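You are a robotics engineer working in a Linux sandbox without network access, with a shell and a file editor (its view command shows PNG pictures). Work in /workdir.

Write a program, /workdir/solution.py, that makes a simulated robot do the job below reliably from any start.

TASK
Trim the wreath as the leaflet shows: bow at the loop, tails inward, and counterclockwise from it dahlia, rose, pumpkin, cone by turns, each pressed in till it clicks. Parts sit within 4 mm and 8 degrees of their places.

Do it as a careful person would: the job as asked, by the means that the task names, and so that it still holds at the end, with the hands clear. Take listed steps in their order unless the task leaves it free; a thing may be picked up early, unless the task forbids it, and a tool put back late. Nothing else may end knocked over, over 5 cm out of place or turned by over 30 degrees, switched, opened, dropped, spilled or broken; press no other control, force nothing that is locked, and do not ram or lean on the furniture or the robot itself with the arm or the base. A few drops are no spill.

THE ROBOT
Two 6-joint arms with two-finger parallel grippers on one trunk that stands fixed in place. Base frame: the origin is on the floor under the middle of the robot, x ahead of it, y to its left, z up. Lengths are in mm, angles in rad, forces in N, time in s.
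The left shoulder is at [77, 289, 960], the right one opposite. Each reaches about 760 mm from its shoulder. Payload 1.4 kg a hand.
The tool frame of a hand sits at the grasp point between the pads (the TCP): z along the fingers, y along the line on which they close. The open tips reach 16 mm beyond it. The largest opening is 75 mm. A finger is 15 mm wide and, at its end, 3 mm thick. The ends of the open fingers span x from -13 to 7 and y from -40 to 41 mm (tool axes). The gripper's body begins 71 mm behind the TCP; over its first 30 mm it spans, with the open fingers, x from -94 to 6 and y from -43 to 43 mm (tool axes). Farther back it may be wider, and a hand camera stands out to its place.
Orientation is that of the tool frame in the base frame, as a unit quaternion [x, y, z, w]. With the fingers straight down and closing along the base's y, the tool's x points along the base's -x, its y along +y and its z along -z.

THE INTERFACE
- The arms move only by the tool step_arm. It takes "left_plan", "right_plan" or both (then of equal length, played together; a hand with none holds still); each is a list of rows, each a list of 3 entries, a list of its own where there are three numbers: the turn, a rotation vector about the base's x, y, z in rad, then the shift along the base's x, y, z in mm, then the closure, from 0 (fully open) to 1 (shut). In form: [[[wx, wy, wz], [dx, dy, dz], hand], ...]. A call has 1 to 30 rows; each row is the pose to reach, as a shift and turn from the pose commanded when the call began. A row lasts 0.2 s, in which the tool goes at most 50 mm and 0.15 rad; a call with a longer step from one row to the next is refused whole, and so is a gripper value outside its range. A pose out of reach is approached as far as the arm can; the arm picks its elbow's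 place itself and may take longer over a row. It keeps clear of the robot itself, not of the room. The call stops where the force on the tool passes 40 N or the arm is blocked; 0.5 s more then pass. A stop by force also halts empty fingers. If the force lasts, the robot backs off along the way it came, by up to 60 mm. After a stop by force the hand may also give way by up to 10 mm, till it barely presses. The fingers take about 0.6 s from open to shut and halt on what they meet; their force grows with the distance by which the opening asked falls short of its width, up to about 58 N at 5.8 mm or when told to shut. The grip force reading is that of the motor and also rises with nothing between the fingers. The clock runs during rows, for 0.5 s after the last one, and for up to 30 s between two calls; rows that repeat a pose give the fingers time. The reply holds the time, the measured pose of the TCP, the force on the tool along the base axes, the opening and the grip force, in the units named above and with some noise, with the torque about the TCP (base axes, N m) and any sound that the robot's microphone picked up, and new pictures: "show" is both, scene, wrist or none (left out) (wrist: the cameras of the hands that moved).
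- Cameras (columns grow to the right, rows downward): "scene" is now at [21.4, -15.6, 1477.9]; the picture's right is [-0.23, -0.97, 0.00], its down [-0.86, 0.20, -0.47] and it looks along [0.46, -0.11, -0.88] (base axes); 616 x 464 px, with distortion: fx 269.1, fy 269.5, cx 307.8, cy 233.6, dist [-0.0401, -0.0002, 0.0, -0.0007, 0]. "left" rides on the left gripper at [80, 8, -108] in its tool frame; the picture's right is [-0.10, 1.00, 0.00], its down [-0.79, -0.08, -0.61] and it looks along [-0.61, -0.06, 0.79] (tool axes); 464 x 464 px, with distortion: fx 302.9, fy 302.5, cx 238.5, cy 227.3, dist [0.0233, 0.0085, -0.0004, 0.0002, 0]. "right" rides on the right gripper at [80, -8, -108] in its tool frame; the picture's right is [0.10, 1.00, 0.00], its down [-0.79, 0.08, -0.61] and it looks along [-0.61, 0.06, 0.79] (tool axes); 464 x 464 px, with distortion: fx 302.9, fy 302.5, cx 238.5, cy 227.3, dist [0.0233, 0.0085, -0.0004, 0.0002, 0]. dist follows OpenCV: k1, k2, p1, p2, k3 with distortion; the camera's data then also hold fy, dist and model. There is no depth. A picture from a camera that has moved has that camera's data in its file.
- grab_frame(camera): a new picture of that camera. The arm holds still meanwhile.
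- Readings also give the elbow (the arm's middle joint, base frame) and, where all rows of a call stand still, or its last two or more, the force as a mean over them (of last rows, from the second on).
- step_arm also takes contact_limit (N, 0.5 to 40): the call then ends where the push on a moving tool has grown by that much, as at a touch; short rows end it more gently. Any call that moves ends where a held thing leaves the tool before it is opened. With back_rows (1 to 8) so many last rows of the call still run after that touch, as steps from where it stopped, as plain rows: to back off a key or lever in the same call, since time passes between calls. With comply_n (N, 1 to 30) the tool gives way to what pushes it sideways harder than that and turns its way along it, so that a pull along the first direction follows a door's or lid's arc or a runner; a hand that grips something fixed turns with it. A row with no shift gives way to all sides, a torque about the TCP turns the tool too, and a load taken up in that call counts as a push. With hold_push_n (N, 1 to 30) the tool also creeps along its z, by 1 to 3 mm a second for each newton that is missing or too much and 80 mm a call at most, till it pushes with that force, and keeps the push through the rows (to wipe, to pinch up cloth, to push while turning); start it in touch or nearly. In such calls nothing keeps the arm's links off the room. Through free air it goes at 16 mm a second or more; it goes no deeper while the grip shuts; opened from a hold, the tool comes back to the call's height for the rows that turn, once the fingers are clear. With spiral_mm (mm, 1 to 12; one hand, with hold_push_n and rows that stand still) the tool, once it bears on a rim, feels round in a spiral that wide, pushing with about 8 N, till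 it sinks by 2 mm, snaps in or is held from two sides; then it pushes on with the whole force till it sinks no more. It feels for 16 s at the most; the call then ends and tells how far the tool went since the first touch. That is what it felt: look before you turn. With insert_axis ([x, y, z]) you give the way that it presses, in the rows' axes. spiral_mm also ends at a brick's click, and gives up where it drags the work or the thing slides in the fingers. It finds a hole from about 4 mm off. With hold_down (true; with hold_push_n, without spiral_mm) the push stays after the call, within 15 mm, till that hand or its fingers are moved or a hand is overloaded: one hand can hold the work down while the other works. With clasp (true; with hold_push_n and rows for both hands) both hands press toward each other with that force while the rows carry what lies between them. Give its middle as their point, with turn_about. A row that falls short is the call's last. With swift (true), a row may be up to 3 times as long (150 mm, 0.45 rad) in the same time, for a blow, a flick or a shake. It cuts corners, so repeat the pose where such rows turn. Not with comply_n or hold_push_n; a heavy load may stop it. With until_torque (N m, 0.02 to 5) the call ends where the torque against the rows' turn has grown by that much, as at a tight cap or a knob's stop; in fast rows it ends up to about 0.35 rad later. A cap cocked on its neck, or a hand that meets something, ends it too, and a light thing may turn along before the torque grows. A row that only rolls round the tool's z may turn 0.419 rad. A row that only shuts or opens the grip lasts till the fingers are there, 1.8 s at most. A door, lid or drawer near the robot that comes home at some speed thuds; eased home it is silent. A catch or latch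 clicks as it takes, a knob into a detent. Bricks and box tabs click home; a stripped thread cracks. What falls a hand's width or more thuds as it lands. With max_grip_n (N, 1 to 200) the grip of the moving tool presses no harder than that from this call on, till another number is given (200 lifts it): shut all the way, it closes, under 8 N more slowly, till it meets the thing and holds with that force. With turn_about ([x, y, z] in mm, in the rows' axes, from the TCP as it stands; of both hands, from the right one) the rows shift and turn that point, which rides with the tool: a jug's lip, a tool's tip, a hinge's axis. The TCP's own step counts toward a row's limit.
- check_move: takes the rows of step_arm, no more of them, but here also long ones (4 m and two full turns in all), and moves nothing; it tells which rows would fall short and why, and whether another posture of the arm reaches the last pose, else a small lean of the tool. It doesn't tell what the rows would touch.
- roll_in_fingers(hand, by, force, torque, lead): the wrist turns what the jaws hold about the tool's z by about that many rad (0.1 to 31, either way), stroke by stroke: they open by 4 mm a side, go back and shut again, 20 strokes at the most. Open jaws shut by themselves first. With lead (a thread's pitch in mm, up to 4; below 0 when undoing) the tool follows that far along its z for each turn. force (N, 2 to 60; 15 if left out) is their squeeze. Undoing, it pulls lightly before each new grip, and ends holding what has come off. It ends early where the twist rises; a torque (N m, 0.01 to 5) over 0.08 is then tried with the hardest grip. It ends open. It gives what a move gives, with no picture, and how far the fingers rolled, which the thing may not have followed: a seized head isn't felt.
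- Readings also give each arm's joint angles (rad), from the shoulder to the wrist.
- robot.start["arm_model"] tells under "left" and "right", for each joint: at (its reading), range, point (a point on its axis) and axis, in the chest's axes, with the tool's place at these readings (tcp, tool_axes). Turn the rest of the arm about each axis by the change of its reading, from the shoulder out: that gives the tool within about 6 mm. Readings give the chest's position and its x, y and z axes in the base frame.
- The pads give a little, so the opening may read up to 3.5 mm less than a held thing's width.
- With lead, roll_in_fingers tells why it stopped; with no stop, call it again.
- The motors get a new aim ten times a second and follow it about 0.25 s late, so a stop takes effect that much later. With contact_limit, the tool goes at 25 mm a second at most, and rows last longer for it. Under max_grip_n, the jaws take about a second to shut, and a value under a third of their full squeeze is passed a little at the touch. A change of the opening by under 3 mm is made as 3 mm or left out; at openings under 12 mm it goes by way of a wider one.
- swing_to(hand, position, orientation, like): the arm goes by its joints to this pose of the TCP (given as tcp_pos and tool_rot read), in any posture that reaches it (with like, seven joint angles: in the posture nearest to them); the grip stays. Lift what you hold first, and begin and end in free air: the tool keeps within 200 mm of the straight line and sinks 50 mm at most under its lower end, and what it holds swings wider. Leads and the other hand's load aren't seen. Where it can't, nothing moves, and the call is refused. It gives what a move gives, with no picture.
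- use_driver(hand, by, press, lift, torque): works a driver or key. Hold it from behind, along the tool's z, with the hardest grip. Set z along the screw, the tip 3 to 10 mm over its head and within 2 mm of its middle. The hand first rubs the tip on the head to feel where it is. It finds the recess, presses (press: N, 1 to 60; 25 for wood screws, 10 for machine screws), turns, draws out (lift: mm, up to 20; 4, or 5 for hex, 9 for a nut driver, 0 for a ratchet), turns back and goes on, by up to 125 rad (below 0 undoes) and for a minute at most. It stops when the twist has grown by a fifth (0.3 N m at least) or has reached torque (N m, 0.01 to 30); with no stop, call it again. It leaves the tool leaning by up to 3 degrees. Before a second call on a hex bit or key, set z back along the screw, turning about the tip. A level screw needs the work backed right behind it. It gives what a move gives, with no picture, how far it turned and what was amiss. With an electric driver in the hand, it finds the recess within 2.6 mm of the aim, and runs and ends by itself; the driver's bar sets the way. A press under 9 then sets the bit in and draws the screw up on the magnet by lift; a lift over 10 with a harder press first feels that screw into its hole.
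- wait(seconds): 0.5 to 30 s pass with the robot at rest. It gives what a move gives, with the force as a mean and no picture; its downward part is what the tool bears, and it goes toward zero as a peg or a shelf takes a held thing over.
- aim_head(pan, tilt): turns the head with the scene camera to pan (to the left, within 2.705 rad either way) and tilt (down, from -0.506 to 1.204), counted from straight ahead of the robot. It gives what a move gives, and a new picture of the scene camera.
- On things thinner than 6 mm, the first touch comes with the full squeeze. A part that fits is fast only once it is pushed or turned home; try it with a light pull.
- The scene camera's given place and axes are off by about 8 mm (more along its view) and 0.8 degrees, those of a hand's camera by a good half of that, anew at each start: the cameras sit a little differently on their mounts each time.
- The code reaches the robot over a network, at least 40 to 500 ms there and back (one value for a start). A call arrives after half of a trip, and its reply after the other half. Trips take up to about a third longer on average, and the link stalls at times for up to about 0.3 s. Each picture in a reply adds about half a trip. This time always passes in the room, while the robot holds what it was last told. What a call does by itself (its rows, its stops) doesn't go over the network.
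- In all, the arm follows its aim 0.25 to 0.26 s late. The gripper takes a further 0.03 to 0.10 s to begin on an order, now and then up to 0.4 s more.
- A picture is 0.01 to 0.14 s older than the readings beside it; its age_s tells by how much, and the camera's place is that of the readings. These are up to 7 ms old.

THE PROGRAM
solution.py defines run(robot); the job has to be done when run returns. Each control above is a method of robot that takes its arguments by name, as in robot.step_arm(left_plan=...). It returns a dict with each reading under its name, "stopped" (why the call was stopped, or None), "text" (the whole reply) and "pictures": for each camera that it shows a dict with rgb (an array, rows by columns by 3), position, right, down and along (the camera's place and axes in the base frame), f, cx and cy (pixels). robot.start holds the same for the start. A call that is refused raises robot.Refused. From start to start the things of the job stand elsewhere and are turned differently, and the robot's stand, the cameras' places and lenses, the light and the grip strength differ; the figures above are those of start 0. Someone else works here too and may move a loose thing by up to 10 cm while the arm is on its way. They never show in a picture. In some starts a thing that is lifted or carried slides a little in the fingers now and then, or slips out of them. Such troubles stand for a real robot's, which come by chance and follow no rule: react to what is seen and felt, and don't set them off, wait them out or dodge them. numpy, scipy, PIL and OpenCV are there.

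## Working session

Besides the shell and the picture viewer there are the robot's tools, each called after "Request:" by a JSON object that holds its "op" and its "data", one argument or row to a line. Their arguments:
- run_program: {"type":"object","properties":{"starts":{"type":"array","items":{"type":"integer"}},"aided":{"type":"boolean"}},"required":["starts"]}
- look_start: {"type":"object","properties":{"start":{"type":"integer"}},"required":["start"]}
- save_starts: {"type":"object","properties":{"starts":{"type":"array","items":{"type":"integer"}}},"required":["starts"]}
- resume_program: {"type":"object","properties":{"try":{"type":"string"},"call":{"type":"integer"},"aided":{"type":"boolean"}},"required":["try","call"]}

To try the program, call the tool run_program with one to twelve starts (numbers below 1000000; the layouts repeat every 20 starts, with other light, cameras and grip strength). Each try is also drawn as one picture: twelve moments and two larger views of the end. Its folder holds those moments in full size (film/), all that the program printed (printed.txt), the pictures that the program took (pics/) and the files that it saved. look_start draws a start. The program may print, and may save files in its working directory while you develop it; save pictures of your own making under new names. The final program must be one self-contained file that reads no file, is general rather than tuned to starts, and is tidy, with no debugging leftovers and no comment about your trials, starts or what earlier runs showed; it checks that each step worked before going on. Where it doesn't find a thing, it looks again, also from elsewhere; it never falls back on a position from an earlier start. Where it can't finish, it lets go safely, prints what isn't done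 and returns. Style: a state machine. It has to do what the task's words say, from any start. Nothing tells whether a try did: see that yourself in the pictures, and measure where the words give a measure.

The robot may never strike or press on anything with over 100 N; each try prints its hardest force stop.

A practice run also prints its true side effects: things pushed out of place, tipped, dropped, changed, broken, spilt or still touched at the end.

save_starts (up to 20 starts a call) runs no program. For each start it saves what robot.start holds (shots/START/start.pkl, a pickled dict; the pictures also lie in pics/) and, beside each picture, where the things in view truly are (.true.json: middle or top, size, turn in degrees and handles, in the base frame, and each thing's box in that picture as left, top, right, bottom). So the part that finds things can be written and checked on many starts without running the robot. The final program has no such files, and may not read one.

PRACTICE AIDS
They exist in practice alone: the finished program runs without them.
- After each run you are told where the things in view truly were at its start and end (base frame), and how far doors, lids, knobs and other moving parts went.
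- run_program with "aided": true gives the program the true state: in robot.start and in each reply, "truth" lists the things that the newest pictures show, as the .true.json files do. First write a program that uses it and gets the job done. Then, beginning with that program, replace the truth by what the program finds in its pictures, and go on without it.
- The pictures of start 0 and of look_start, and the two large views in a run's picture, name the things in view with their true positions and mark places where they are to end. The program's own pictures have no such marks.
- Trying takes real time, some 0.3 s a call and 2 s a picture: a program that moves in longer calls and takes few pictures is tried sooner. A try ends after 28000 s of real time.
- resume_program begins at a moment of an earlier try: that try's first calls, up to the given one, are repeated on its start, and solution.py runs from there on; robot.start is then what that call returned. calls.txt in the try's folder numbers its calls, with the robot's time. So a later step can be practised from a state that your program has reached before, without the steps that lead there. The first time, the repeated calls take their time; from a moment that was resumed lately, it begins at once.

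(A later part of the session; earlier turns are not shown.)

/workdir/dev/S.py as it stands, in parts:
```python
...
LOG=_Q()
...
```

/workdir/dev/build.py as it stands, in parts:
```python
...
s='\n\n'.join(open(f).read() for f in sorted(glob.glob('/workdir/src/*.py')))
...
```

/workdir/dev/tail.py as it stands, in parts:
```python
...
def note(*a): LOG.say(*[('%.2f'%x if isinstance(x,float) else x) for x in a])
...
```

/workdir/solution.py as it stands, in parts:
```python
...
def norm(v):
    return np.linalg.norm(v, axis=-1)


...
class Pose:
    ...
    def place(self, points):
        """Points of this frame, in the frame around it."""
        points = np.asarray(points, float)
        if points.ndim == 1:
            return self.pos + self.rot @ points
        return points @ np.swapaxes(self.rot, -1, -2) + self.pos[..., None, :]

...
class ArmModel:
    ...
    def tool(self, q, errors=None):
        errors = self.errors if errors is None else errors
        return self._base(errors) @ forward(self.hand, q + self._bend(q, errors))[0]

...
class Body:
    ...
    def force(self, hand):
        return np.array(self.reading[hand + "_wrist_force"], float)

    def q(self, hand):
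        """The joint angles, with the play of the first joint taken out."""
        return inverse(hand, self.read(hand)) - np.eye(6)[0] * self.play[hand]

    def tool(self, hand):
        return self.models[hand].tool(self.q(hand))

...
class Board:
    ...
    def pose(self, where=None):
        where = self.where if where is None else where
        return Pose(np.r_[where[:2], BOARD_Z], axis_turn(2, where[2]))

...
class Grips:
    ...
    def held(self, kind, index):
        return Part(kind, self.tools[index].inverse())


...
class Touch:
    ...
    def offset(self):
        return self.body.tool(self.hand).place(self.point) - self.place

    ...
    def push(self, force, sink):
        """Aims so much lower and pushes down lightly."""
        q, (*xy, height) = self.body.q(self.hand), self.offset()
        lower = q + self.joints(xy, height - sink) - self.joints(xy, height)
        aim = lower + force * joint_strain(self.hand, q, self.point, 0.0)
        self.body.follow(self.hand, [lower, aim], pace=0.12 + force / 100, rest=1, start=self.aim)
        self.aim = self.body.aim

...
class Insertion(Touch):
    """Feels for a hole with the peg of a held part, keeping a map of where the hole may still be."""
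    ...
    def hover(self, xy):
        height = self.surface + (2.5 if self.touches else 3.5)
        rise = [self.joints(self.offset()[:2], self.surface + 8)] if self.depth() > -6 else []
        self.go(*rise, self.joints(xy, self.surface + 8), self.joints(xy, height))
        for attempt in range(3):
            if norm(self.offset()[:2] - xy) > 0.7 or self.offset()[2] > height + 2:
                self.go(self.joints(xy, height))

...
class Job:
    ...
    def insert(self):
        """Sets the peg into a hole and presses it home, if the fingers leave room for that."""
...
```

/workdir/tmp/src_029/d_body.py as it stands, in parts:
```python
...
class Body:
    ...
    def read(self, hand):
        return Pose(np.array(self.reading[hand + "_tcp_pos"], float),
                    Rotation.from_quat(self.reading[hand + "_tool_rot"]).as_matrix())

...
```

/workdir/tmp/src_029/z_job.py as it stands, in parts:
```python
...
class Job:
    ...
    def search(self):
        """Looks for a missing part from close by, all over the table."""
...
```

View /workdir/tmp/m.png

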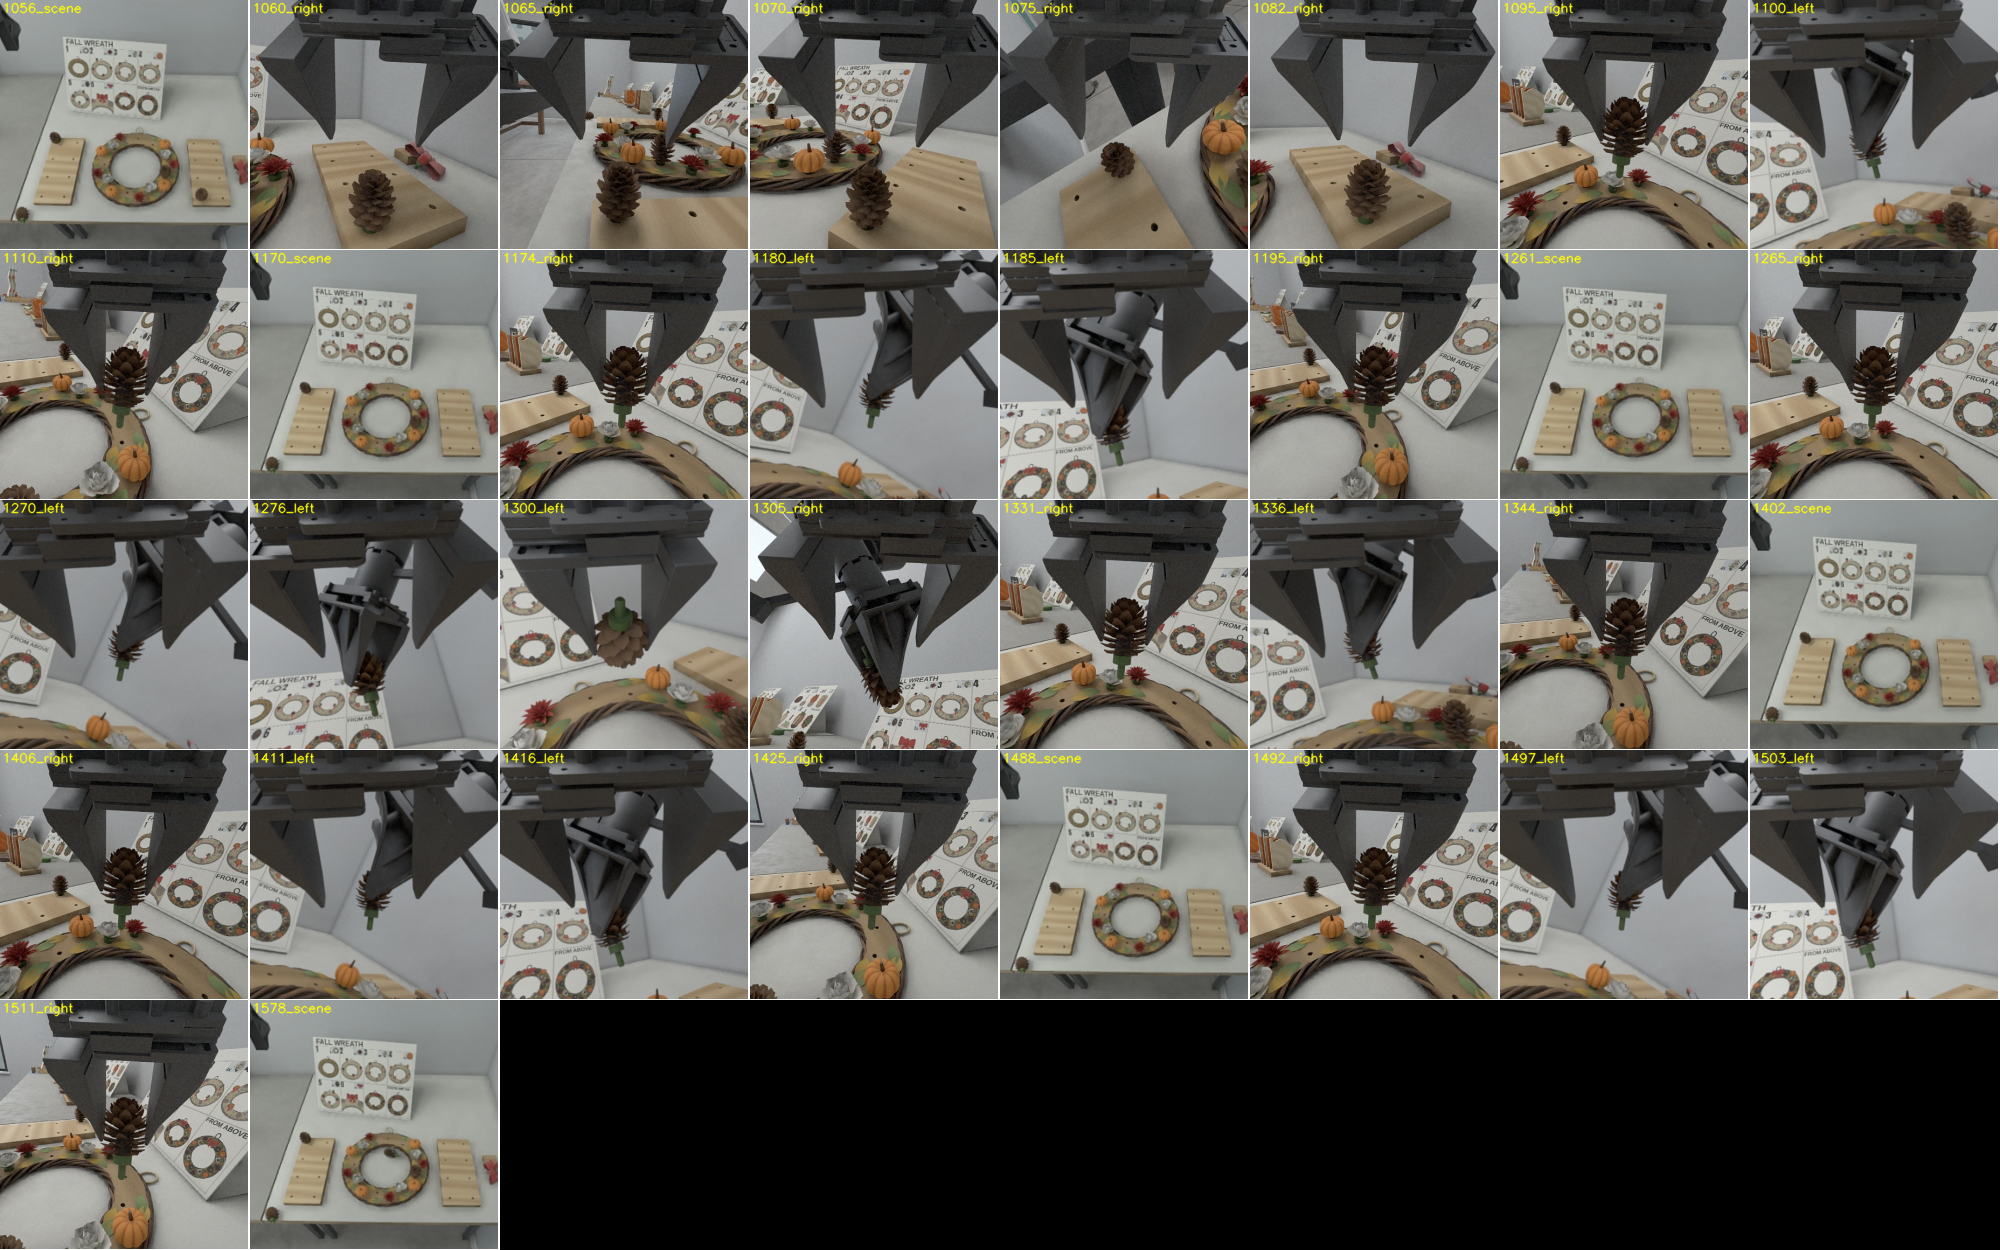

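```bash
cd /workdir && for s in "027_start116 1112" "025_start16 1180"; do set -- $s; echo "## $s"; awk "/^== insert #$2 /{f=1;print;next} /^== /{if(f)exit} f" runs/$1/dev.txt | sed -e 's/ w 4.*//' -e 's/  */ /g' | cut -c1-130 | head -42; done; grep -n "class ArmModel" -A48 src/b_kin.py src/c_cam.py src/d_body.py src/e_boards.py | cut -d- -f3-
```

```text
## 027_start116 1112
== insert #1112 t 2018.60 cpu 141 mb 213 18:25:20
 #1113 l 8 [-70.5 121.3 34.3] -> [405. 226.2 942. ] F [0.8 0.2 0.7] w 74.5 0.0 t 2022.4 
 #1114 l 11 [ 80.5 71.1 321.5] -> [ 485.3 298. 1263.3] F [ 0.8 -0.1 0.9] w 74.5 0.1 t 2025.3 
 #1115 wait {'seconds': 0.5}
SEAT 15 cost 0.16 z [ 6.9 1.4 -7.1]
 #1116 r 7 [ 52.1 -123.8 1.2] -> [560.1 -36.3 927.7] F [-3.3 -2.2 -0.1]
 #1117 wait {'seconds': 0.5}
 #1118 wait {'seconds': 0.5}
 #1119 wait {'seconds': 0.5}
 #1120 grab_frame {'camera': 'right'}
 holes [15 16 0] True moved [-6.3 -4. 0. ] slid 0.17 stems 37.46 35.89
 #1121 r 10 [ 21.8 -2.1 -30. ] -> [580.1 -38.8 892.6] F [ 2.1 1.6 -0.2]
 #1122 wait {'seconds': 0.5}
 #1123 r 4 [ 8.7 4.2 -60.1] -> [589.7 -35. 839.4] F [-0.2 -0.4 0.1]
 #1124 r 3 [ -0.9 -0.3 -15.9] -> [588.6 -33.9 822.9] F [-1.6 -0.8 -0.4]
 #1125 r 2 [ 0.1 -1.1 0.6] -> [589. -35.2 823.5] F [-1.5 -0.7 1. ]
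 #1126 r 2 [ 0.4 -1.2 0. ] -> [589.2 -35.1 823.1] F [ 0.6 1.1 -0.7]
 #1127 r 2 [ 0.2 -1.4 0.4] -> [588.5 -37.3 822.4] F [-1. -0.4 -0.6]
 #1128 r 7 [-15.5 -7.8 -31. ] -> [588.7 -36.8 815.6] F [-1.1 1.7 3.3]
 partly [-1.1 -1.5 -4.3] [-1.1 1.7 3.3]
 #1129 r 12 [ -7.7 -4.5 -13.9] -> [589.1 -36.8 814.8] F [-0.1 0.2 6.1]
 partly [-0.6 -1.3 -5.1] [-0.1 0.2 6.1]
 #1130 r 15 [ -8.2 -4.2 -12.2] -> [590.6 -37.7 813.9] F [-0.1 0.5 6.5]
PECK [-1.8 -1.1 2.5] [ 0.9 -1.4 -6.2] surface 0.00 [-0.1 0.5 6.5]
 #1131 r 8 [33.7 16.1 39.8] -> [596.4 -36.6 817.1] F [-1.6 -0.5 0.9]
 lowered [ 8.2 0.5 -3.7] of 14.00
 #1132 r 6 [-7. 0.9 -0.8] -> [595. -34. 817.4] F [-0.1 0. 3.3]
 #1133 r 2 [-6.5 0.2 -1.1] -> [590. -34.3 817.1] F [1.6 0.2 1.6]
 #1134 r 2 [-1.5 0.5 -0.8] -> [588.5 -34.4 816.8] F [-0.3 -0.2 1. ]
 #1135 r 7 [-15.6 -7.9 -31.6] -> [588.5 -33.8 814.3] F [-0.4 -0.5 5.6]
PECK [-0.5 0. -3.2] [-0.4 0.3 -5.7] surface -6.24 [-0.4 -0.5 5.6]
 #1136 r 6 [16.6 8.4 31.4] -> [588.1 -34.1 816.9] F [1.1 0.2 1.9]
 #1137 r 2 [ 1.4 0.2 -0.3] -> [588.5 -34.9 816.4] F [-0.9 -0.9 2.8]
 #1138 r 2 [ 1.8 -0.6 0.2] -> [588.9 -35.6 816.5] F [-0.3 -0.8 1. ]
 #1139 r 2 [ 1.5 -0.1 0.1] -> [589.6 -35.4 816.7] F [-1.5 -0.1 2.3]
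 #1140 r 7 [-15.6 -7.9 -31.3] -> [590.9 -34.3 814. ] F [-1.3 -0.9 7.8]
PECK [-0.3 0.6 -3.3] [ 0.9 2. -6. ] surface -5.96 [-1.3 -0.9 7.8]
 #1141 r 6 [16.9 7. 31.1] -> [591.7 -35.2 816.5] F [-0.4 0.8 3.2]
 #1142 r 2 [-0.8 -1.3 0. ] -> [591.6 -35.2 816.7] F [-0.8 0.2 2.4]
 #1143 r 2 [-0.8 -1. -0.2] -> [591.2 -34.7 817. ] F [0.2 0.2 4. ]
 #1144 r 2 [-0.7 -0.8 -0.5] -> [590.5 -35.6 816.9] F [0.1 0.2 2.6]
 #1145 r 7 [-15.7 -7.9 -31.5] -> [590.9 -35.1 814.1] F [-0.3 -0.2 7.6]
## 025_start16 1180
== insert #1180 t 1818.40 cpu 104 mb 213 12:39:50
 #1181 l 8 [-69. 128.8 42.1] -> [405.6 224.4 944.9] F [-1. 1. -0.9] w 74.5 0.0 t 1821.2 
 #1182 l 11 [ 80.5 71.1 321.5] -> [ 484.5 295.9 1260.9] F [-0.3 -0.6 -1.9] w 74.5 0.1 t 1824.0 
 #1183 wait {'seconds': 0.5}
 #1184 wait {'seconds': 0.5}
SEAT 16 cost 0.11 z [ 4.6 5.3 -7.1]
 #1185 r 9 [ 60.4 -109.1 5.7] -> [560.1 -31.3 935.7] F [0. 0.6 0.2] w 39.7 50.5 t 1828.5 
 #1186 wait {'seconds': 0.5}
 #1187 wait {'seconds': 0.5}
 #1188 wait {'seconds': 0.5}
 #1189 grab_frame {'camera': 'right'}
 holes [16 4 21] True moved [3.2 1.1 0. ] slid 0.33 stems 39.12 35.52
 #1190 r 8 [ 35.8 35.9 -27.9] -> [596.5 6.7 908.7] F [1.3 1.6 1. ] w 39.7 50.2 t 1834.1 
 #1191 wait {'seconds': 0.5}
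 #1192 wait {'seconds': 0.5}
 #1193 wait {'seconds': 0.5}
 #1194 r 4 [ 4.7 3.7 -65.4] -> [597.9 8.9 843.2] F [0.5 0.6 0.4] w 39.7 50.6 t 1838.6 
 #1195 r 3 [ 0.2 2. -12.1] -> [598.3 9.9 830.8] F [ 0.9 -0.4 0.4] w 39.7 50.5 t 1839.8 
 #1196 r 2 [-0.2 1. 0.3] -> [598.8 10.3 830.5] F [-0.8 -0.9 0.2] w 39.7 50.1 t 1840.7 
 #1197 r 2 [-0.7 0.6 0.6] -> [598.8 11. 832.4] F [ 0.2 -0.5 0.7] w 39.7 50.0 t 1841.7 
 #1198 r 7 [-14.3 -8.5 -34.7] -> [598.8 11.3 823.9] F [-0.6 0.4 3.2] w 39.7 50.4 t 1843.7 
 partly [ 0.1 0.1 -3.8] [-0.6 0.4 3.2]
 #1199 r 12 [ -7.7 -4.3 -14.1] -> [599. 11.8 822.8] F [ 1. -1.1 5.2] w 39.7 50.0 t 1846.6 
 partly [ 0.1 0.6 -4.9] [ 1. -1.1 5.2]
 #1200 r 15 [ -7.8 -4.3 -13.1] -> [599.1 12.2 822.3] F [0.1 0. 7.3] w 39.7 50.2 t 1850.2 
PECK [ 0. -0.2 4.8] [ 0.3 1. -5.4] surface 0.00 [0.1 0. 7.3]
 #1201 r 8 [29.9 18.5 42.2] -> [602.8 14.6 825.1] F [-1.2 0.4 2.1] w 39.7 50.2 t 1852.3 
 lowered [ 5.4 4.4 -3.1] of 14.00
 #1202 r 7 [-5.6 -4.2 -0.4] -> [601.6 13.4 825.3] F [-1. -0.2 1.3] w 39.7 50.1 t 1854.3 
 #1203 r 2 [-3.8 -4. -0.6] -> [599.6 11.2 825.3] F [0.2 0.7 1.3] w 39.7 50.0 t 1855.2 
 #1204 r 2 [-1.5 -2.2 -0.6] -> [596.8 8.9 823.3] F [1.6 1.3 0.6] w 39.7 50.1 t 1856.2 
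 #1205 r 2 [ 1.4 -0.1 1.4] -> [596.5 8.8 821.9] F [-0.4 0.8 -0.3] w 39.4 49.7 t 1857.2 
 #1206 r 7 [-14.4 -8.6 -29.4] -> [594.8 6.8 811.2] F [1. 0.7 3.6] w 39.4 49.8 t 1859.1 
PECK [-3. -1.4 -5.6] [ -5.9 -4. -16. ] surface -5.45 [1. 0.7 3.6]
 #1207 r 6 [11.2 5.8 20.1] -> [594.7 5.8 812.8] F [0.7 0.3 1.2] w 39.4 49.4 t 1860.9 
 lowered [ -5.4 -3.8 -14.6] of 14.00
 #1208 r 24 [0. 0. 0.] -> [592.8 5.7 810.9] F [-0.1 0.1 -0.8] w 39.4 49.3 t 1866.3 ['heard: snap']
PRESS 22.00 slant 0.15 lag 186.88 [ -7.5 -2.7 -16.6] [-0.1 0.1 -0.8]
 #1209 r 3 [-0.6 -0.4 0.8] -> [591.9 4. 811.1] F [ 1.3 -0.1 0.2] w 39.4 49.6 t 1867.4 
DONE 16 pecks 2 room 17.01 tip [ -8.5 -4.3 -16.4]
 #1210 r 2 [0. 0. 0.] -> [587.5 1.6 804.5] F [-1. 0. 0.5]
 #1211 r 5 [-0.9 -6.6 69.1] -> [581.6 -7.9 865.5] F [-1.9 -1.4 0.1]
src/b_kin.py:89:class ArmModel:
    """How an arm and its camera truly stand for the joint angles that the motors read.

    The errors are: six joint offsets, the base's shift and tilt, the sag of four joints,
    the play of two wrist joints, and the turn and shift of the camera on its mount.
    """
    PRIOR = np.r_[0.0, rad(0.55), np.zeros(7), rad([0.0, -1.05, 0.03, 0.0, 0.3, 0.48, 0.13, 0.14]), np.zeros(6)]
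    SPREAD = np.r_[rad([0.5, 0.5, 0.5, 2.7, 2.7, 2.7]), 12.0, 12.0, 5.0,
                   rad([0.4, 0.4, 0.02, 0.03, 0.1, 0.2, 0.04, 0.05]), rad([0.35] * 3), [5.0] * 3]
    BASE_PLAY = rad(0.1)

    def __init__(self, hand, mount):
        self.hand = hand
        self.given_mount = mount
        self.errors = self.PRIOR.copy()

    def _bend(self, q, errors):
        tool, joints = forward(self.hand, q)
        weight = tool.place([-36.0, 0.0, -96.0])
        radial = unit(joints[..., 0, :] - arm_base(self.hand))
        shoulder, elbow, wrist, flange = np.moveaxis((joints * radial[..., None, :]).sum(-1), -1, 0)
        at_wrist = (weight * radial).sum(-1) - wrist + 0.25 * (flange - wrist)
        at_elbow = at_wrist + 2.0 * (wrist - elbow)
        at_shoulder = at_elbow + 3.25 * (elbow - shoulder)
        sway_axis = HANDS[self.hand] * np.cross(unit(joints[..., 3, :] - joints[..., 2, :]), np.cross(UP, radial))
        at_flange = (np.cross(UP, weight - joints[..., 3, :]) * sway_axis).sum(-1)
        torques = np.stack([at_shoulder, at_elbow, at_wrist, at_flange], -1) * 0.00981
        bend = np.zeros(np.broadcast_shapes(q.shape, errors[..., :6].shape)) + errors[..., :6]
        bend[..., 1:5] += errors[..., 11:15] * torques
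        bend[..., 3:5] += errors[..., 15:17] * np.tanh(torques[..., 2:] / 0.1)
        return bend

    def _base(self, errors):
        tilt = axis_turn(0, errors[..., 9]) @ axis_turn(1, errors[..., 10])
        return Pose(arm_base(self.hand) + errors[..., 6:9] - tilt @ arm_base(self.hand), tilt)

    def tool(self, q, errors=None):
        errors = self.errors if errors is None else errors
        return self._base(errors) @ forward(self.hand, q + self._bend(q, errors))[0]

    def mount(self, errors=None):
        errors = self.errors if errors is None else errors
        return Pose(self.given_mount.pos + errors[..., 20:], turn(errors[..., 17:20]) @ self.given_mount.rot)

    def joints(self, tool):
        """The motor angles that bring the tool truly to this pose."""
        q = inverse(self.hand, self._base(self.errors).inverse() @ tool)
        return q - self._bend(q - self._bend(q, self.errors), self.errors)
```

```bash
cd /workdir && for r in 027_start116 025_start16 026_start50; do echo "## $r"; grep "^holes" runs/$r/dev.txt; python3 - <<E
import re
for b in re.split(r'^== ',open('runs/$r/dev.txt').read(),flags=re.M):
    if b.startswith('insert') and 'PECK' in b:
        h=re.search(r"grab_frame \{'camera': '(\w)",b)[1];pk=re.findall(r'PECK \[([^\]]*)\] \[([^\]]*)\]',b);low=re.findall(r'lowered (\[[^\]]*\])',b)
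        print(b.split()[1],h,re.search(r'SEAT (\d+)',b)[1],re.search(r'holes (.*) slid',b)[1],len(pk),'first z',pk[0][1].split()[2],'low',low[-1:] )
E
done; grep -n "def calibration_tour" -A22 src/*.py | cut -d- -f3-
```

```text
## 027_start116
holes [15, 7, 9, 5, 15, 11, 9, 4, 6]
holes [15, 7, 13, 9, 14, 0, 13, 9, 9]
#123 l 5 [5 4 3 2 0 1] True moved [-0.5  0.   0. ] 1 first z -10.5 low ['[ -1.9  -0.4 -12.2]']
#186 r 13 [12 13 30 14 31 32 15 16  0] True moved [-1.9  0.4  0. ] 1 first z -8.2 low ['[ -1.5  -0.5 -11.4]']
#243 r 9 [10  9  8  7  6  2  4  3] True moved [-1.3  0.5  0. ] 1 first z -11.6 low ['[  0.1  -1.  -12.8]']
#305 r 1 [0 2 1 3] True moved [4.9 1.9 0. ] 10 first z -5. low ['[-2.3  0.5 -1. ]']
#385 r 1 [0 2 1 3] True moved [-0.8 -1.1  0. ] 3 first z -5.5 low ['[ -2.4  -3.7 -13.9]']
#492 l 6 [ 6 17  4  2 19  3 20] True moved [-5.6 -5.4  0. ] 1 first z -9.5 low ['[  0.1   0.6 -12.2]']
#547 l 2 [ 3  2  0 16] True moved [-6.6 -5.8  0. ] 1 first z -7.3 low ['[  2.3  -0.8 -12.4]']
#607 l 10 [10 11 12  0 16] True moved [-7.3 -3.7  0. ] 1 first z -12.1 low ['[ -0.2   0.9 -11.4]']
#667 l 14 [14 16 15  0] True moved [-9.  -4.8  0. ] 1 first z -12.1 low ['[  1.1   0.3 -11.7]']
#736 l 7 [ 7 12] True moved [-6.5 -2.2  0. ] 10 first z -0.8 low []
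#869 l 3 [4 3] True moved [-5.6 -4.7  0. ] 3 first z -1.9 low ['[ -0.6  -1.3 -13.2]']
#994 r 11 [12 11  4] True moved [-10.   -3.1   0. ] 1 first z -12.4 low ['[ -0.5  -0.8 -15. ]']
#1112 r 15 [15 16  0] True moved [-6.3 -4.   0. ] 10 first z -6.2 low ['[ -5.2  -4.9 -16.3]']
#1217 r 7 [ 8  7  0  4 17 19 18] True moved [-4.4 -2.5  0. ] 2 first z -2.1 low ['[  0.5  -0.6 -14. ]']
#1290 r 12 [12 28 27 30 16  0] True moved [0.3 0.1 0. ] 1 first z -9.9 low ['[ -1.7   0.5 -12.8]']
#1359 r 16 [16  4] True moved [ 3.6 -0.1  0. ] 2 first z -5.5 low ['[ -3.5  -1.7 -14.4]']
#1432 l 4 [ 4 21 24 23  0] True moved [-4.6 -1.7  0. ] 1 first z -8.3 low ['[ -1.4  -1.1 -11.1]']
#1554 l 8 [8] True moved [-0.9 -0.1  0. ] 4 first z -0.3 low ['[ -0.9  -0.6 -12.4]']
#1689 r 0 [0] True moved [-0.9  1.   0. ] 1 first z -11.6 low ['[ -0.2  -0.3 -11.5]']
## 025_start16
holes [18, 10, 10, 12, 7, 8, 9, 7, 6]
holes [14, 13, 12, 10, 16, 14, 13, 12, 11]
#169 r 13 [12 13 30 14 15 31 32 16  0  1] True moved [-0.6 -1.1  0. ] 1 first z -9.8 low ['[ -0.4   0.1 -12.2]']
#230 r 9 [10  9  8  6  2  1  3] True moved [-1.5  2.7  0. ] 1 first z -7.7 low ['[  0.4  -0.2 -10.3]']
#317 r 5 [ 5  4 17  2  1  3 18 20 23 22] True moved [-0.  -3.6  0. ] 1 first z -9.8 low ['[  0.    0.8 -13.7]']
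#374 l 1 [ 2 16  1  0] True moved [-0.4  0.6  0. ] 1 first z -13.6 low ['[ -1.4  -1.2 -12.1]']
#434 l 6 [ 6 17 18  4  2  3 20] True moved [-0.7 -0.4  0. ] 1 first z -8.8 low ['[ -0.3   0.1 -13. ]']
#492 l 2 [2 0] True moved [-0.6  1.2  0. ] 1 first z -6.6 low ['[  0.7  -1.2 -12.5]']
#550 l 10 [10 11  0 14 16 15 28 27] True moved [-0.6  0.7  0. ] 1 first z -6. low ['[ -0.5  -0.6 -12. ]']
#607 l 14 [14 30 16 15  0 32] True moved [-1.4  0.2  0. ] 1 first z -7.6 low ['[ -0.4  -0.1 -10.2]']
#730 l 3 [4 3] True moved [0.7 0.2 0. ] 4 first z -0.9 low ['[ -2.   -0.9 -12.5]']
#860 r 11 [12 11  4] True moved [-2.1 -1.1  0. ] 1 first z -16.1 low ['[ -2.5  -1.6 -15.2]']
#978 r 15 [32 15 16  0] True moved [-0.8 -2.6  0. ] 2 first z -5.7 low ['[ -6.4  -2.3 -15.8]']
#1043 r 7 [ 8  7 17 16  0 19 20 22] True moved [-4.8  0.2  0. ] 1 first z -15.6 low ['[ -2.7  -3.4 -14. ]']
#1117 r 12 [12 28 30 16  0 31] True moved [ 0.7 -4.5  0. ] 1 first z -9.7 low ['[ -0.4   0.  -14.1]']
#1180 r 16 [16  4 21] True moved [3.2 1.1 0. ] 2 first z -5.4 low ['[ -5.4  -3.8 -14.6]']
#1251 l 4 [ 4 21 24 23  0] True moved [-0.4  3.2  0. ] 1 first z -7. low ['[ -0.6  -0.6 -12.1]']
#1367 l 8 [ 8 30] True moved [-0.3  0.5  0. ] 2 first z -1.5 low ['[ -0.6  -0.7 -11.8]']
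#1500 r 0 [0] True moved [-1.5 -0.1  0. ] 3 first z -6.8 low ['[ -0.9  -1.3 -16. ]']
#1635 l 0 [0] True moved [-0.4 -0.5  0. ] 1 first z -10.1 low ['[ -0.   -0.9 -12.8]']
## 026_start50
holes [18, 15, 11, 7, 15, 15, 12, 10, 9]
holes [15, 10, 12, 11, 6, 16, 11, 13, 8]
#123 r 13 [12 13 30 14 32 16  2  1] True moved [-0.6  0.1  0. ] 1 first z -8. low ['[ -0.4  -0.4 -12. ]']
#178 r 9 [10  9  8  7  6  2  4  5  3] True moved [ 0.5 -0.1  0. ] 3 first z -0. low ['[ -0.3  -1.7 -12. ]']
#246 r 1 [ 0  2  3  1 23] True moved [-0.1 -1.7  0. ] 2 first z -2. low ['[ -0.9   0.6 -11.5]']
#305 l 5 [ 6  5 19  4 22  2 23 16  0] True moved [0.2 1.2 0. ] 1 first z -6.5 low ['[  0.7   1.3 -11.9]']
#366 l 6 [ 6  7  8 14 12] True moved [-0.   0.9  0. ] 1 first z -9. low ['[ -0.8  -1.6 -10.6]']
#428 l 2 [ 2  0 16] True moved [-0.4  0.3  0. ] 2 first z -2.1 low ['[  0.1  -1.5 -12.3]']
#494 l 10 [10 11 12 14 16 15] True moved [-0.9  0.1  0. ] 1 first z -6.8 low ['[  0.8  -1.  -10.1]']
#574 l 14 [14 16 15 27 30 29 32] True moved [-1.6  2.1  0. ] 1 first z -7.8 low ['[  2.5  -2.8 -11.7]']
#639 r 11 [12 11  4  3] True moved [ 1.6 -3.   0. ] 2 first z -0.9 low ['[  0.3  -0.1 -12.2]']
#715 r 15 [15 16  0 32] True moved [-0.2 -0.3  0. ] 2 first z -1. low ['[ -0.1   0.4 -13. ]']
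#780 r 7 [ 8  7 17 18  4 19] True moved [ 0.  -1.3  0. ] 1 first z -9.4 low ['[ -1.   -1.5 -13.3]']
#899 l 3 [4 3] True moved [-1.   0.3  0. ] 1 first z -9.8 low ['[ -0.8  -0.8 -13.4]']
#1000 l 4 [19  4 21 22 16  0 23] True moved [-1.6  0.1  0. ] 1 first z -11.4 low ['[ -0.   -0.3 -10.2]']
#1067 r 12 [12 28 30 16  0 29] True moved [ 0. -0.  0.] 2 first z 0.3 low ['[ -0.1   0.3 -12. ]']
#1135 l 8 [ 8 32 30] True moved [0.3 0.9 0. ] 1 first z -6.2 low ['[  0.9  -0.5 -12.2]']
#1258 l 16 [16 28 30] True moved [-0.5  3.1  0. ] 10 first z -1. low []
#1390 l 16 [16 28 32] True moved [0.2 0.1 0. ] 10 first z -1.2 low []
#1464 l 16 [ 0 16 30] True moved [ 0.5 -1.2  0. ] 4 first z -0.7 low ['[ -0.2  -1.7 -11.7]']
#1552 r 0 [0] True moved [-0.2 -1.   0. ] 1 first z -8.8 low ['[-1.1 -0.8 -7.6]']
src/k_eyes.py:37:def calibration_tour(pilot, hand):
    """Joint angles from which a hand's camera sees the ring from all sides, and the rack on its side."""
    ring = pilot.room.ring
    q, cameras = pilot.viewpoints(hand, ring.pose().pos, [230.0, 290.0, 350.0], margin=35)
    seen = in_open_view(cameras.local(ring.holes())).sum(1)
    steep = unit(cameras.pos - ring.pose().pos)[:, 2]
    good = (seen >= 8) & (steep > 0.4)
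    tour = list(q[good][spread_out(q[good], 7, (seen + 8 * steep)[good].argmax())]) if good.any() else []
    for rack in pilot.room.racks:
        if (rack.where[1] - ring.where[1]) * HANDS[hand] > 0:
            for end in rack.pose().place([[-90.0, 0, 0], [90.0, 0, 0]]):
                q, cameras = pilot.viewpoints(hand, end, [230.0, 290.0], margin=25)
                seen = sum(worth * in_open_view(cameras.local(board.holes())).sum(1)
                           for board, worth in ((rack, 1.3), (ring, 0.3)))
                tour += [q[(seen + 8 * unit(cameras.pos - end)[:, 2]).argmax()]] if len(q) else []
    return tour


def search_tour(pilot, hand):
    """Joint angles for steep looks over a hand's half of the table."""
    room, tour = pilot.room, []
    edge = room.left if HANDS[hand] > 0 else room.wall
    for share, ahead in ((0.8, -170), (0.8, 0), (0.8, 170), (0.4, 200), (0.4, 0), (0.4, -170),
```

```bash
cd /workdir && grep -n "class Calibration" -A125 src/e_boards.py | cut -d- -f2-
```

```text
98:class Calibration:
    """Fits the errors of both arms and the boards' places to the holes and fingertips seen."""
    WOBBLE = rad([0.06, 0.06, 0.06, 0.09, 0.12, 0.09])
    BOARD_SPREAD, SHARED_SPREAD = [7.0, 7.0, rad(1.5)], [8.0, 8.0, 0.0]

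    def __init__(self, models, boards):
        self.models = models
        self.boards = boards
        size = len(ArmModel.PRIOR)
        self.slots = {hand: np.arange(size) + size * i for i, hand in enumerate(HANDS)}
        self.board_slots = 2 * size + np.arange(3 * len(boards))
        for model in models.values():
            model.errors = ArmModel.PRIOR.copy()
        self.mean = self._state()
        shared = np.tile(np.diag(self.SHARED_SPREAD) ** 2, (len(boards), len(boards)))
        self.prior = self.doubt = block_diag(np.diag(ArmModel.SPREAD ** 2), np.diag(ArmModel.SPREAD ** 2),
                                             np.diag(self.BOARD_SPREAD * len(boards)) ** 2 + shared)
        self.sightings = []

    def _state(self):
        return np.concatenate([self.models[hand].errors for hand in HANDS] + [board.where for board in self.boards])

    def holes(self, nudge=0.0):
        places = (self._state()[self.board_slots] + nudge).reshape(-1, 3)
        return np.concatenate([board.holes(where) for board, where in zip(self.boards, places)])

    def _expect(self, view, fingertips=False):
        """Pixels of all holes (or the fingertips), and their slopes by the state and by this pose's wobble."""
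        model = self.models[view.camera]
        steps = model.SPREAD * 1e-3
        errors = model.errors + np.vstack([np.zeros(len(steps)), np.diag(steps)])
        cameras = model.mount(errors) if fingertips else model.tool(view.q, errors) @ model.mount(errors)
        seen = view.pixels(cameras.local(FINGERTIPS if fingertips else self.holes()))
        slopes = np.zeros(seen.shape[1:] + self.mean.shape)
        slopes[..., self.slots[view.camera]] = np.moveaxis(seen[1:] - seen[0], 0, -1) / steps
        if not fingertips:
            for slot, nudge in zip(self.board_slots, 1e-4 * np.eye(len(self.board_slots))):
                slopes[..., slot] = (view.pixels(cameras[0].local(self.holes(nudge))) - seen[0]) / 1e-4
        return seen[0], slopes, slopes[..., self.slots[view.camera][:6]] * self.WOBBLE

    def match(self, view, needed, covered):
        """Indices and pixels of the uncovered holes that a hand's picture shows; of a rack, three or none."""
        spots = find_holes(view.rgb)
        expected, slopes, wobble = self._expect(view)
        near = np.setdiff1d(np.flatnonzero(view.inside(expected, -60)), list(covered))
        if len(spots) and len(near):
            spread = np.concatenate([slopes @ np.linalg.cholesky(self.doubt), 1.5 * wobble], -1)
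            evidence, mine, theirs = pair_up(spots, expected[near], 1.3 * spread[near])
            if evidence > needed:
                owners = np.repeat(range(len(self.boards)), [len(board.PATTERN) for board in self.boards])[near[theirs]]
                sure = (owners == 0) | (np.bincount(owners)[owners] > 2)
                return near[theirs][sure], spots[mine][sure]
        return np.zeros(0, int), np.zeros((0, 2))

    def add(self, view, needed=12.0, covered=()):
        """Takes in a hand's picture and gives it the best pose; tells which holes it showed."""
        indices, pixels = self.match(view, needed, covered)
        if len(indices):
            self.sightings.append((view, indices, pixels, False))
            self.solve()
        model, q = self.models[view.camera], view.q
        if len(indices):
            expected, _, wobble = self._expect(view)
            wobble = 2.0 * wobble[indices].reshape(-1, 6)
            miss = (pixels - expected[indices]).ravel()
            q = q + 2.0 * self.WOBBLE * np.linalg.solve(wobble.T @ wobble + 0.3 ** 2 * np.eye(6), wobble.T @ miss)
        view.pose = model.tool(q) @ model.mount()
        return indices

    def add_fingertips(self, views):
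        pixels = find_fingertips(views, self.models[views[0].camera].mount())
        if pixels is not None:
            self.sightings.append((views[0], [0, 1], pixels, True))
            self.solve()
        return pixels is not None

    def solve(self):
        for step in range(2):
            normal = np.linalg.inv(self.prior)
            pull = normal @ (self.mean - self._state())
            for view, indices, pixels, fingertips in self.sightings:
                expected, slopes, wobble = (values[indices].reshape(2 * len(indices), -1)
                                            for values in self._expect(view, fingertips))
                noise = (0.7 if fingertips else 0.3) ** 2 * np.eye(len(wobble)) + wobble @ wobble.T
                white = np.linalg.inv(np.linalg.cholesky(noise))
                miss, slopes = white @ (pixels.ravel() - expected[:, 0]), white @ slopes
                trust = 1 / (1 + (miss / 4) ** 2) if step else np.ones(len(miss))
                normal += slopes.T @ (slopes * trust[:, None])
                pull += slopes.T @ (miss * trust)
            self.doubt = np.linalg.inv(normal)
            state = self._state() + self.doubt @ pull
            for hand in HANDS:
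                self.models[hand].errors = state[self.slots[hand]]
            for board, where in zip(self.boards, state[self.board_slots].reshape(-1, 3)):
                board.where = where

    def digest(self):
        """Folds the pictures so far into the prior; the boards may creep a little from here on."""
        self.doubt[self.board_slots, self.board_slots] += np.array([0.4, 0.4, rad(0.15)] * len(self.boards)) ** 2
        self.mean, self.prior, self.sightings = self._state(), self.doubt, []

    def relocate(self, board, where, doubt):
        """A board may have been moved and is now about there."""
        self.digest()
        slots = self.board_slots.reshape(-1, 3)[self.boards.index(board)]
        self.doubt[slots, slots] += np.square([doubt, doubt, doubt / RING_OUTER])
        board.where = self.mean[slots] = where


FINGERTIPS = np.array([[4.7, -38.7, 16.0], [4.7, 38.7, 16.0]])


def find_fingertips(views, mount):
    """Pixels of the open fingers' ends, from pictures in which only the background changes."""
    image = blur(np.max([view.rgb.max(2) for view in views], 0).astype(np.float32), 0.6)
    found = []
    for tip in FINGERTIPS:
        near, root = views[0].pixels(mount.local([tip, tip + [0.0, 3.0 * np.sign(tip[1]), -20.0]]))
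        along = unit(near - root)
        steps = np.arange(-28.0, 28.0, 0.25)
        grid = near + steps[:, None, None] * along + steps[None, :, None] * [along[1], -along[0]]
        patch = sample(image, grid)
        dark = (patch < np.percentile(patch, [3, 50]).mean()).astype(np.uint8)
        _, labels = cv2.connectedComponents(dark)
        finger = labels == np.bincount(labels[0][dark[0] > 0], minlength=1).argmax()
        end = np.flatnonzero(finger.any(1)).max()
```

```bash
cd /workdir && cat dev/build.py && sed -n '/^def truth_near/,$p' dev/tail.py && cat > tmp/x_far.py <<'E'
def probe(ins,label):
    job=JOB;LOG.grab_frame(camera='scene');held=job.pilot.loads[ins.hand];tool=job.body.tool(ins.hand)
    mid=tool.place(held.pose.place(np.array([0,0,30.])))
    T=[t for t in LOG.truth if held.kind.name in t['name']];t=min(T,key=lambda t:norm(np.array(t['centre'])-mid))
    ring=[r for r in LOG.truth if 'ring' in r['name']][0]
    note('PROBE',label,'offset',ins.offset(),'true-model',np.array(t['centre'])-mid,'tilt',t.get('tilt'),'true',t['centre'],'ring',ring['centre'],'F',job.body.force(ins.hand),'q',np.degrees(job.body.q(ins.hand)))
def EXPERIMENT(job):
    global JOB
    JOB=job;hover,push,go=Insertion.hover,Insertion.push,Insertion.go
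    def hover2(s,xy):
        if not s.touches: probe(s,'above')
        hover(s,xy);probe(s,'hover')
    def push2(s,*a,**k): push(s,*a,**k);probe(s,'push')
    Insertion.hover,Insertion.push=hover2,push2
    try: job.insert()
    except Setback as e: note('SETBACK',e)
    note([t for t in LOG.truth if 'pumpkin' in t['name']])
E
python3 dev/build.py dev 027_start116 1112 tmp/x_far.py && tail -22 solution.py | cut -c1-120 && grep -n "^RESUME" solution.py
```

```text
"""build.py final | dev [RUN CALL [STATE]] [file.py ...]"""
import glob,sys,re
s='\n\n'.join(open(f).read() for f in sorted(glob.glob('/workdir/src/*.py')))
a=sys.argv[1:]
if a[0]=='final': s=''.join(l for l in s.splitlines(True) if not l.rstrip().endswith('#dev'))
else:
    s+='\n\n'+open('/workdir/dev/tail.py').read()
    r=[x for x in a[1:] if not x.endswith('.py')]
    if r: s+='\nRESUME=%r\n'%((r[0],int(r[1]),*r[2:]),)
    for x in a[1:]:
        if x.endswith('.py'): s+='\n\n'+open(x).read()
compile(s,'solution','exec');open('/workdir/solution.py','w').write(s)
def truth_near(kind,point):
    T=[t for t in LOG.truth or [] if kind.name in t['name']]
    t=min(T,key=lambda t:norm(np.array(t['centre'])-point),default=None)
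    return t and (t['centre'],t['tilt'],t['yaw'])
def seek_part(kind,sights,*a,**k):
    fit,score=_seek(kind,sights,*a,**k)
    if isinstance(LOG,Logged):
        import copy
        os.makedirs('fits',exist_ok=True);name='fits/%04d_%d'%(LOG.n+OFFSET,len([f for f in os.listdir('fits') if f.startswith('%04d'%(LOG.n+OFFSET)) and f.endswith('pk')]));S=[]
        for s in sights: v=copy.copy(s.args[0]);v.rgb=None;S.append((v,*s.args[1:]))
        _pickler(open(name+'.pk','wb')).dump((kind,S,a,k,fit,score,LOG.truth));cv2.imwrite(name+'.png',overlay(fit.part,sights))
    return fit,score
Body.look,Sight.__init__=_look2,_sight2
Body.look,Sight.__init__=_look2,_sight2

RESUME=('027_start116', 1112)


def probe(ins,label):
    job=JOB;LOG.grab_frame(camera='scene');held=job.pilot.loads[ins.hand];tool=job.body.tool(ins.hand)
    mid=tool.place(held.pose.place(np.array([0,0,30.])))
    T=[t for t in LOG.truth if held.kind.name in t['name']];t=min(T,key=lambda t:norm(np.array(t['centre'])-mid))
    ring=[r for r in LOG.truth if 'ring' in r['name']][0]
    note('PROBE',label,'offset',ins.offset(),'true-model',np.array(t['centre'])-mid,'tilt',t.get('tilt'),'true',t['centr
def EXPERIMENT(job):
    global JOB
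    JOB=job;hover,push,go=Insertion.hover,Insertion.push,Insertion.go
    def hover2(s,xy):
        if not s.touches: probe(s,'above')
        hover(s,xy);probe(s,'hover')
    def push2(s,*a,**k): push(s,*a,**k);probe(s,'push')
    Insertion.hover,Insertion.push=hover2,push2
    try: job.insert()
    except Setback as e: note('SETBACK',e)
    note([t for t in LOG.truth if 'pumpkin' in t['name']])
2599:RESUME=('027_start116', 1112)
```

Request:
{"op": "resume_program", "data": {
  "try": "027_start116",
  "call": 1112,
  "aided": true
}}

```text
start 116: the program ran to its end; ended at 2095 s after 48 calls; force stops 0; side effects: none; picture: runs/030_start116/film.png
truly, at the start (base frame, mm): wreath ring middle [537.0, 66.0, 749.0], turned -93.0 degrees; dahlia pick middle [456.0, -246.0, 768.0], turned -90.0 degrees; rose pick middle [442.0, 471.0, 764.0], turned 45.0 degrees; pumpkin pick middle [717.0, -150.0, 758.0], turned 97.0 degrees; cone pick middle [302.0, 431.0, 761.0], turned 115.0 degrees; dahlia pick middle [756.0, 462.0, 762.0], turned 104.0 degrees; rose pick middle [695.0, 327.0, 764.0], turned 47.0 degrees; pumpkin pick middle [350.0, -357.0, 758.0], turned 130.0 degrees; cone pick middle [375.0, -165.0, 781.0], turned -90.0 degrees; rose pick middle [538.0, 306.0, 770.0], turned -90.0 degrees; pumpkin pick middle [533.0, 448.0, 758.0], turned -69.0 degrees; cone pick middle [615.0, 385.0, 781.0], turned -90.0 degrees; dahlia pick middle [376.0, -246.0, 768.0], turned -90.0 degrees; rose pick middle [458.0, 306.0, 770.0], turned -90.0 degrees; pumpkin pick middle [540.0, -395.0, 758.0], turned 102.0 degrees; cone pick middle [535.0, -245.0, 781.0], turned -90.0 degrees
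truly, at the end (base frame, mm): wreath ring middle [528.0, 62.0, 749.0], turned -93.0 degrees; dahlia pick middle [635.0, 130.0, 766.0], turned -25.0 degrees; rose pick middle [588.0, 154.0, 768.0], turned -44.0 degrees; pumpkin pick middle [409.0, -39.0, 774.0], turned -157.0 degrees; cone pick middle [302.0, 431.0, 761.0], turned 115.0 degrees; dahlia pick middle [464.0, 200.0, 766.0], turned 119.0 degrees; rose pick middle [400.0, 14.0, 768.0], turned -1.0 degrees; pumpkin pick middle [350.0, -357.0, 758.0], turned 130.0 degrees; cone pick middle [375.0, -165.0, 781.0], turned -90.0 degrees; dahlia pick middle [497.0, -77.0, 766.0], turned 72.0 degrees; rose pick middle [543.0, -51.0, 768.0], turned -128.0 degrees; pumpkin pick middle [562.0, 195.0, 774.0], turned 45.0 degrees; cone pick middle [615.0, 385.0, 781.0], turned -90.0 degrees; dahlia pick middle [366.0, 49.0, 766.0], turned 51.0 degrees; rose pick middle [439.0, 160.0, 768.0], turned -72.0 degrees; pumpkin pick middle [590.0, -52.0, 774.0], turned 177.0 degrees
```

```bash
cd /workdir && cp tmp/final_029.py solution.py && grep -v "^   #" runs/030_start116/dev.txt | sed 's/  */ /g' | cut -c1-230 | head -40; grep "^SEAT\|^PECK" runs/027_start116/dev.txt | head -0
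```

```text
SEAT 15 cost 0.16 z [ 6.9 1.4 -7.1]
 holes [15 16 0] True moved [-6.3 -4.6 0. ] slid 0.19 stems 37.10 35.89
PROBE above offset [ 0.8 2.4 19.5] true-model [-3.6 -3.7 2.5] tilt 1 true [597.0, -47.0, 810.0] ring [529.0, 63.0, 749.0] F [ 0.2 -0.3 0. ] q [ 28.8 46.1 86.1 -3.5 101.6 15.4]
PROBE hover offset [-0.6 -0.2 2.6] true-model [-3.6 -3.6 2.4] tilt 0 true [596.0, -49.0, 793.0] ring [529.0, 63.0, 749.0] F [-1.9 -0.6 0.9] q [ 28.8 48.2 86.1 -4.5 102. 15.1]
PROBE push offset [-0.3 0.3 -4.1] true-model [-3. -4.2 4.1] tilt 0 true [597.0, -49.0, 788.0] ring [529.0, 63.0, 749.0] F [-0.9 0.3 4.5] q [ 28.8 49.1 85.9 -5.2 101.8 14.8]
 partly [-0.3 0.3 -4.1] [-0.9 0.3 4.5]
PROBE push offset [-0.1 0.7 -5.8] true-model [-2.2 -3.6 5.8] tilt 1 true [598.0, -48.0, 788.0] ring [529.0, 63.0, 749.0] F [-0.6 -0.7 5.5] q [ 28.8 49.4 85.7 -5.2 101.6 14.6]
 partly [-0.1 0.7 -5.8] [-0.6 -0.7 5.5]
PROBE push offset [ 0.6 1. -6.3] true-model [-1.9 -4. 6.3] tilt 1 true [599.0, -48.0, 788.0] ring [529.0, 63.0, 749.0] F [1.2 0.1 6. ] q [ 28.8 49.6 85.4 -5.1 101.5 14.4]
PECK [-0.6 -0.2 2.6] [ 0.6 1. -6.3] surface 0.00 [1.2 0.1 6. ]
 lowered [ 6.5 3.4 -3.2] of 14.00
PROBE hover offset [ 1.5 -0.4 -3.3] true-model [-3.6 -3.2 3.3] tilt 1 true [598.0, -49.0, 788.0] ring [529.0, 63.0, 749.0] F [0.7 1.4 2.3] q [ 28.6 48.9 86.5 -6.1 101.7 15.1]
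PROBE push offset [ 1.2 -1.7 -5.9] true-model [-3.3 -2.2 5.9] tilt 1 true [598.0, -49.0, 788.0] ring [529.0, 63.0, 749.0] F [-0.5 -0.6 7.9] q [ 28.6 49.3 86.3 -6. 102.2 15.1]
PECK [ 1.5 -0.4 -3.3] [ 1.2 -1.7 -5.9] surface -6.27 [-0.5 -0.6 7.9]
PROBE hover offset [-3.1 -0.6 -3.4] true-model [-2.2 -5.2 3.4] tilt 0 true [595.0, -51.0, 788.0] ring [529.0, 63.0, 749.0] F [-0.7 0.3 1.5] q [ 28.9 48.5 87. -5.6 102. 15.1]
PROBE push offset [-3.5 -0.8 -6. ] true-model [-1.9 -5.1 6. ] tilt 0 true [595.0, -51.0, 788.0] ring [529.0, 63.0, 749.0] F [-1.5 0. 6.2] q [ 28.9 48.8 86.8 -5.5 101.9 14.9]
PECK [-3.1 -0.6 -3.4] [-3.5 -0.8 -6. ] surface -6.08 [-1.5 0. 6.2]
PROBE hover offset [-4.5 -1. -6.9] true-model [-3.1 -3.9 1.9] tilt 1 true [593.0, -50.0, 783.0] ring [529.0, 63.0, 749.0] F [-0.6 0.4 -0.7] q [ 28.9 48.9 86.6 -5. 101.9 15.3]
PROBE push offset [ -7. -1.8 -15.8] true-model [-2.8 -4.2 3.8] tilt 1 true [591.0, -51.0, 776.0] ring [529.0, 63.0, 749.0] F [1.4 1.1 1.2] q [ 28.9 49.7 87.3 -6.1 101.8 15.3]
PECK [-4.5 -1. -6.9] [ -7. -1.8 -15.8] surface -6.03 [1.4 1.1 1.2]
 lowered [ -5.5 -1.3 -15. ] of 14.00
PRESS 22.00 slant 0.15 lag 183.75 [ -6.2 -1.9 -14.3] [-1.1 -0.3 -0.3]
PRESS 28.00 slant 0.15 lag 229.21 [ -5.4 -2.2 -15.6] [-1.3 0.1 0. ]
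DONE 15 pecks 4 room 9.21 tip [ -5.9 -2.1 -15.9]
[{'name': 'pumpkin pick', 'centre': [409.0, -39.0, 774.0], 'size': [43.0, 44.0, 60.0], 'yaw': -157.0, 'tilt': 0, 'foot_top_z': [744.0, 804.0]}, {'name': 'pumpkin pick', 'centre': [562.0, 195.0, 774.0], 'size': [43.0, 44.0, 60.0], 
```

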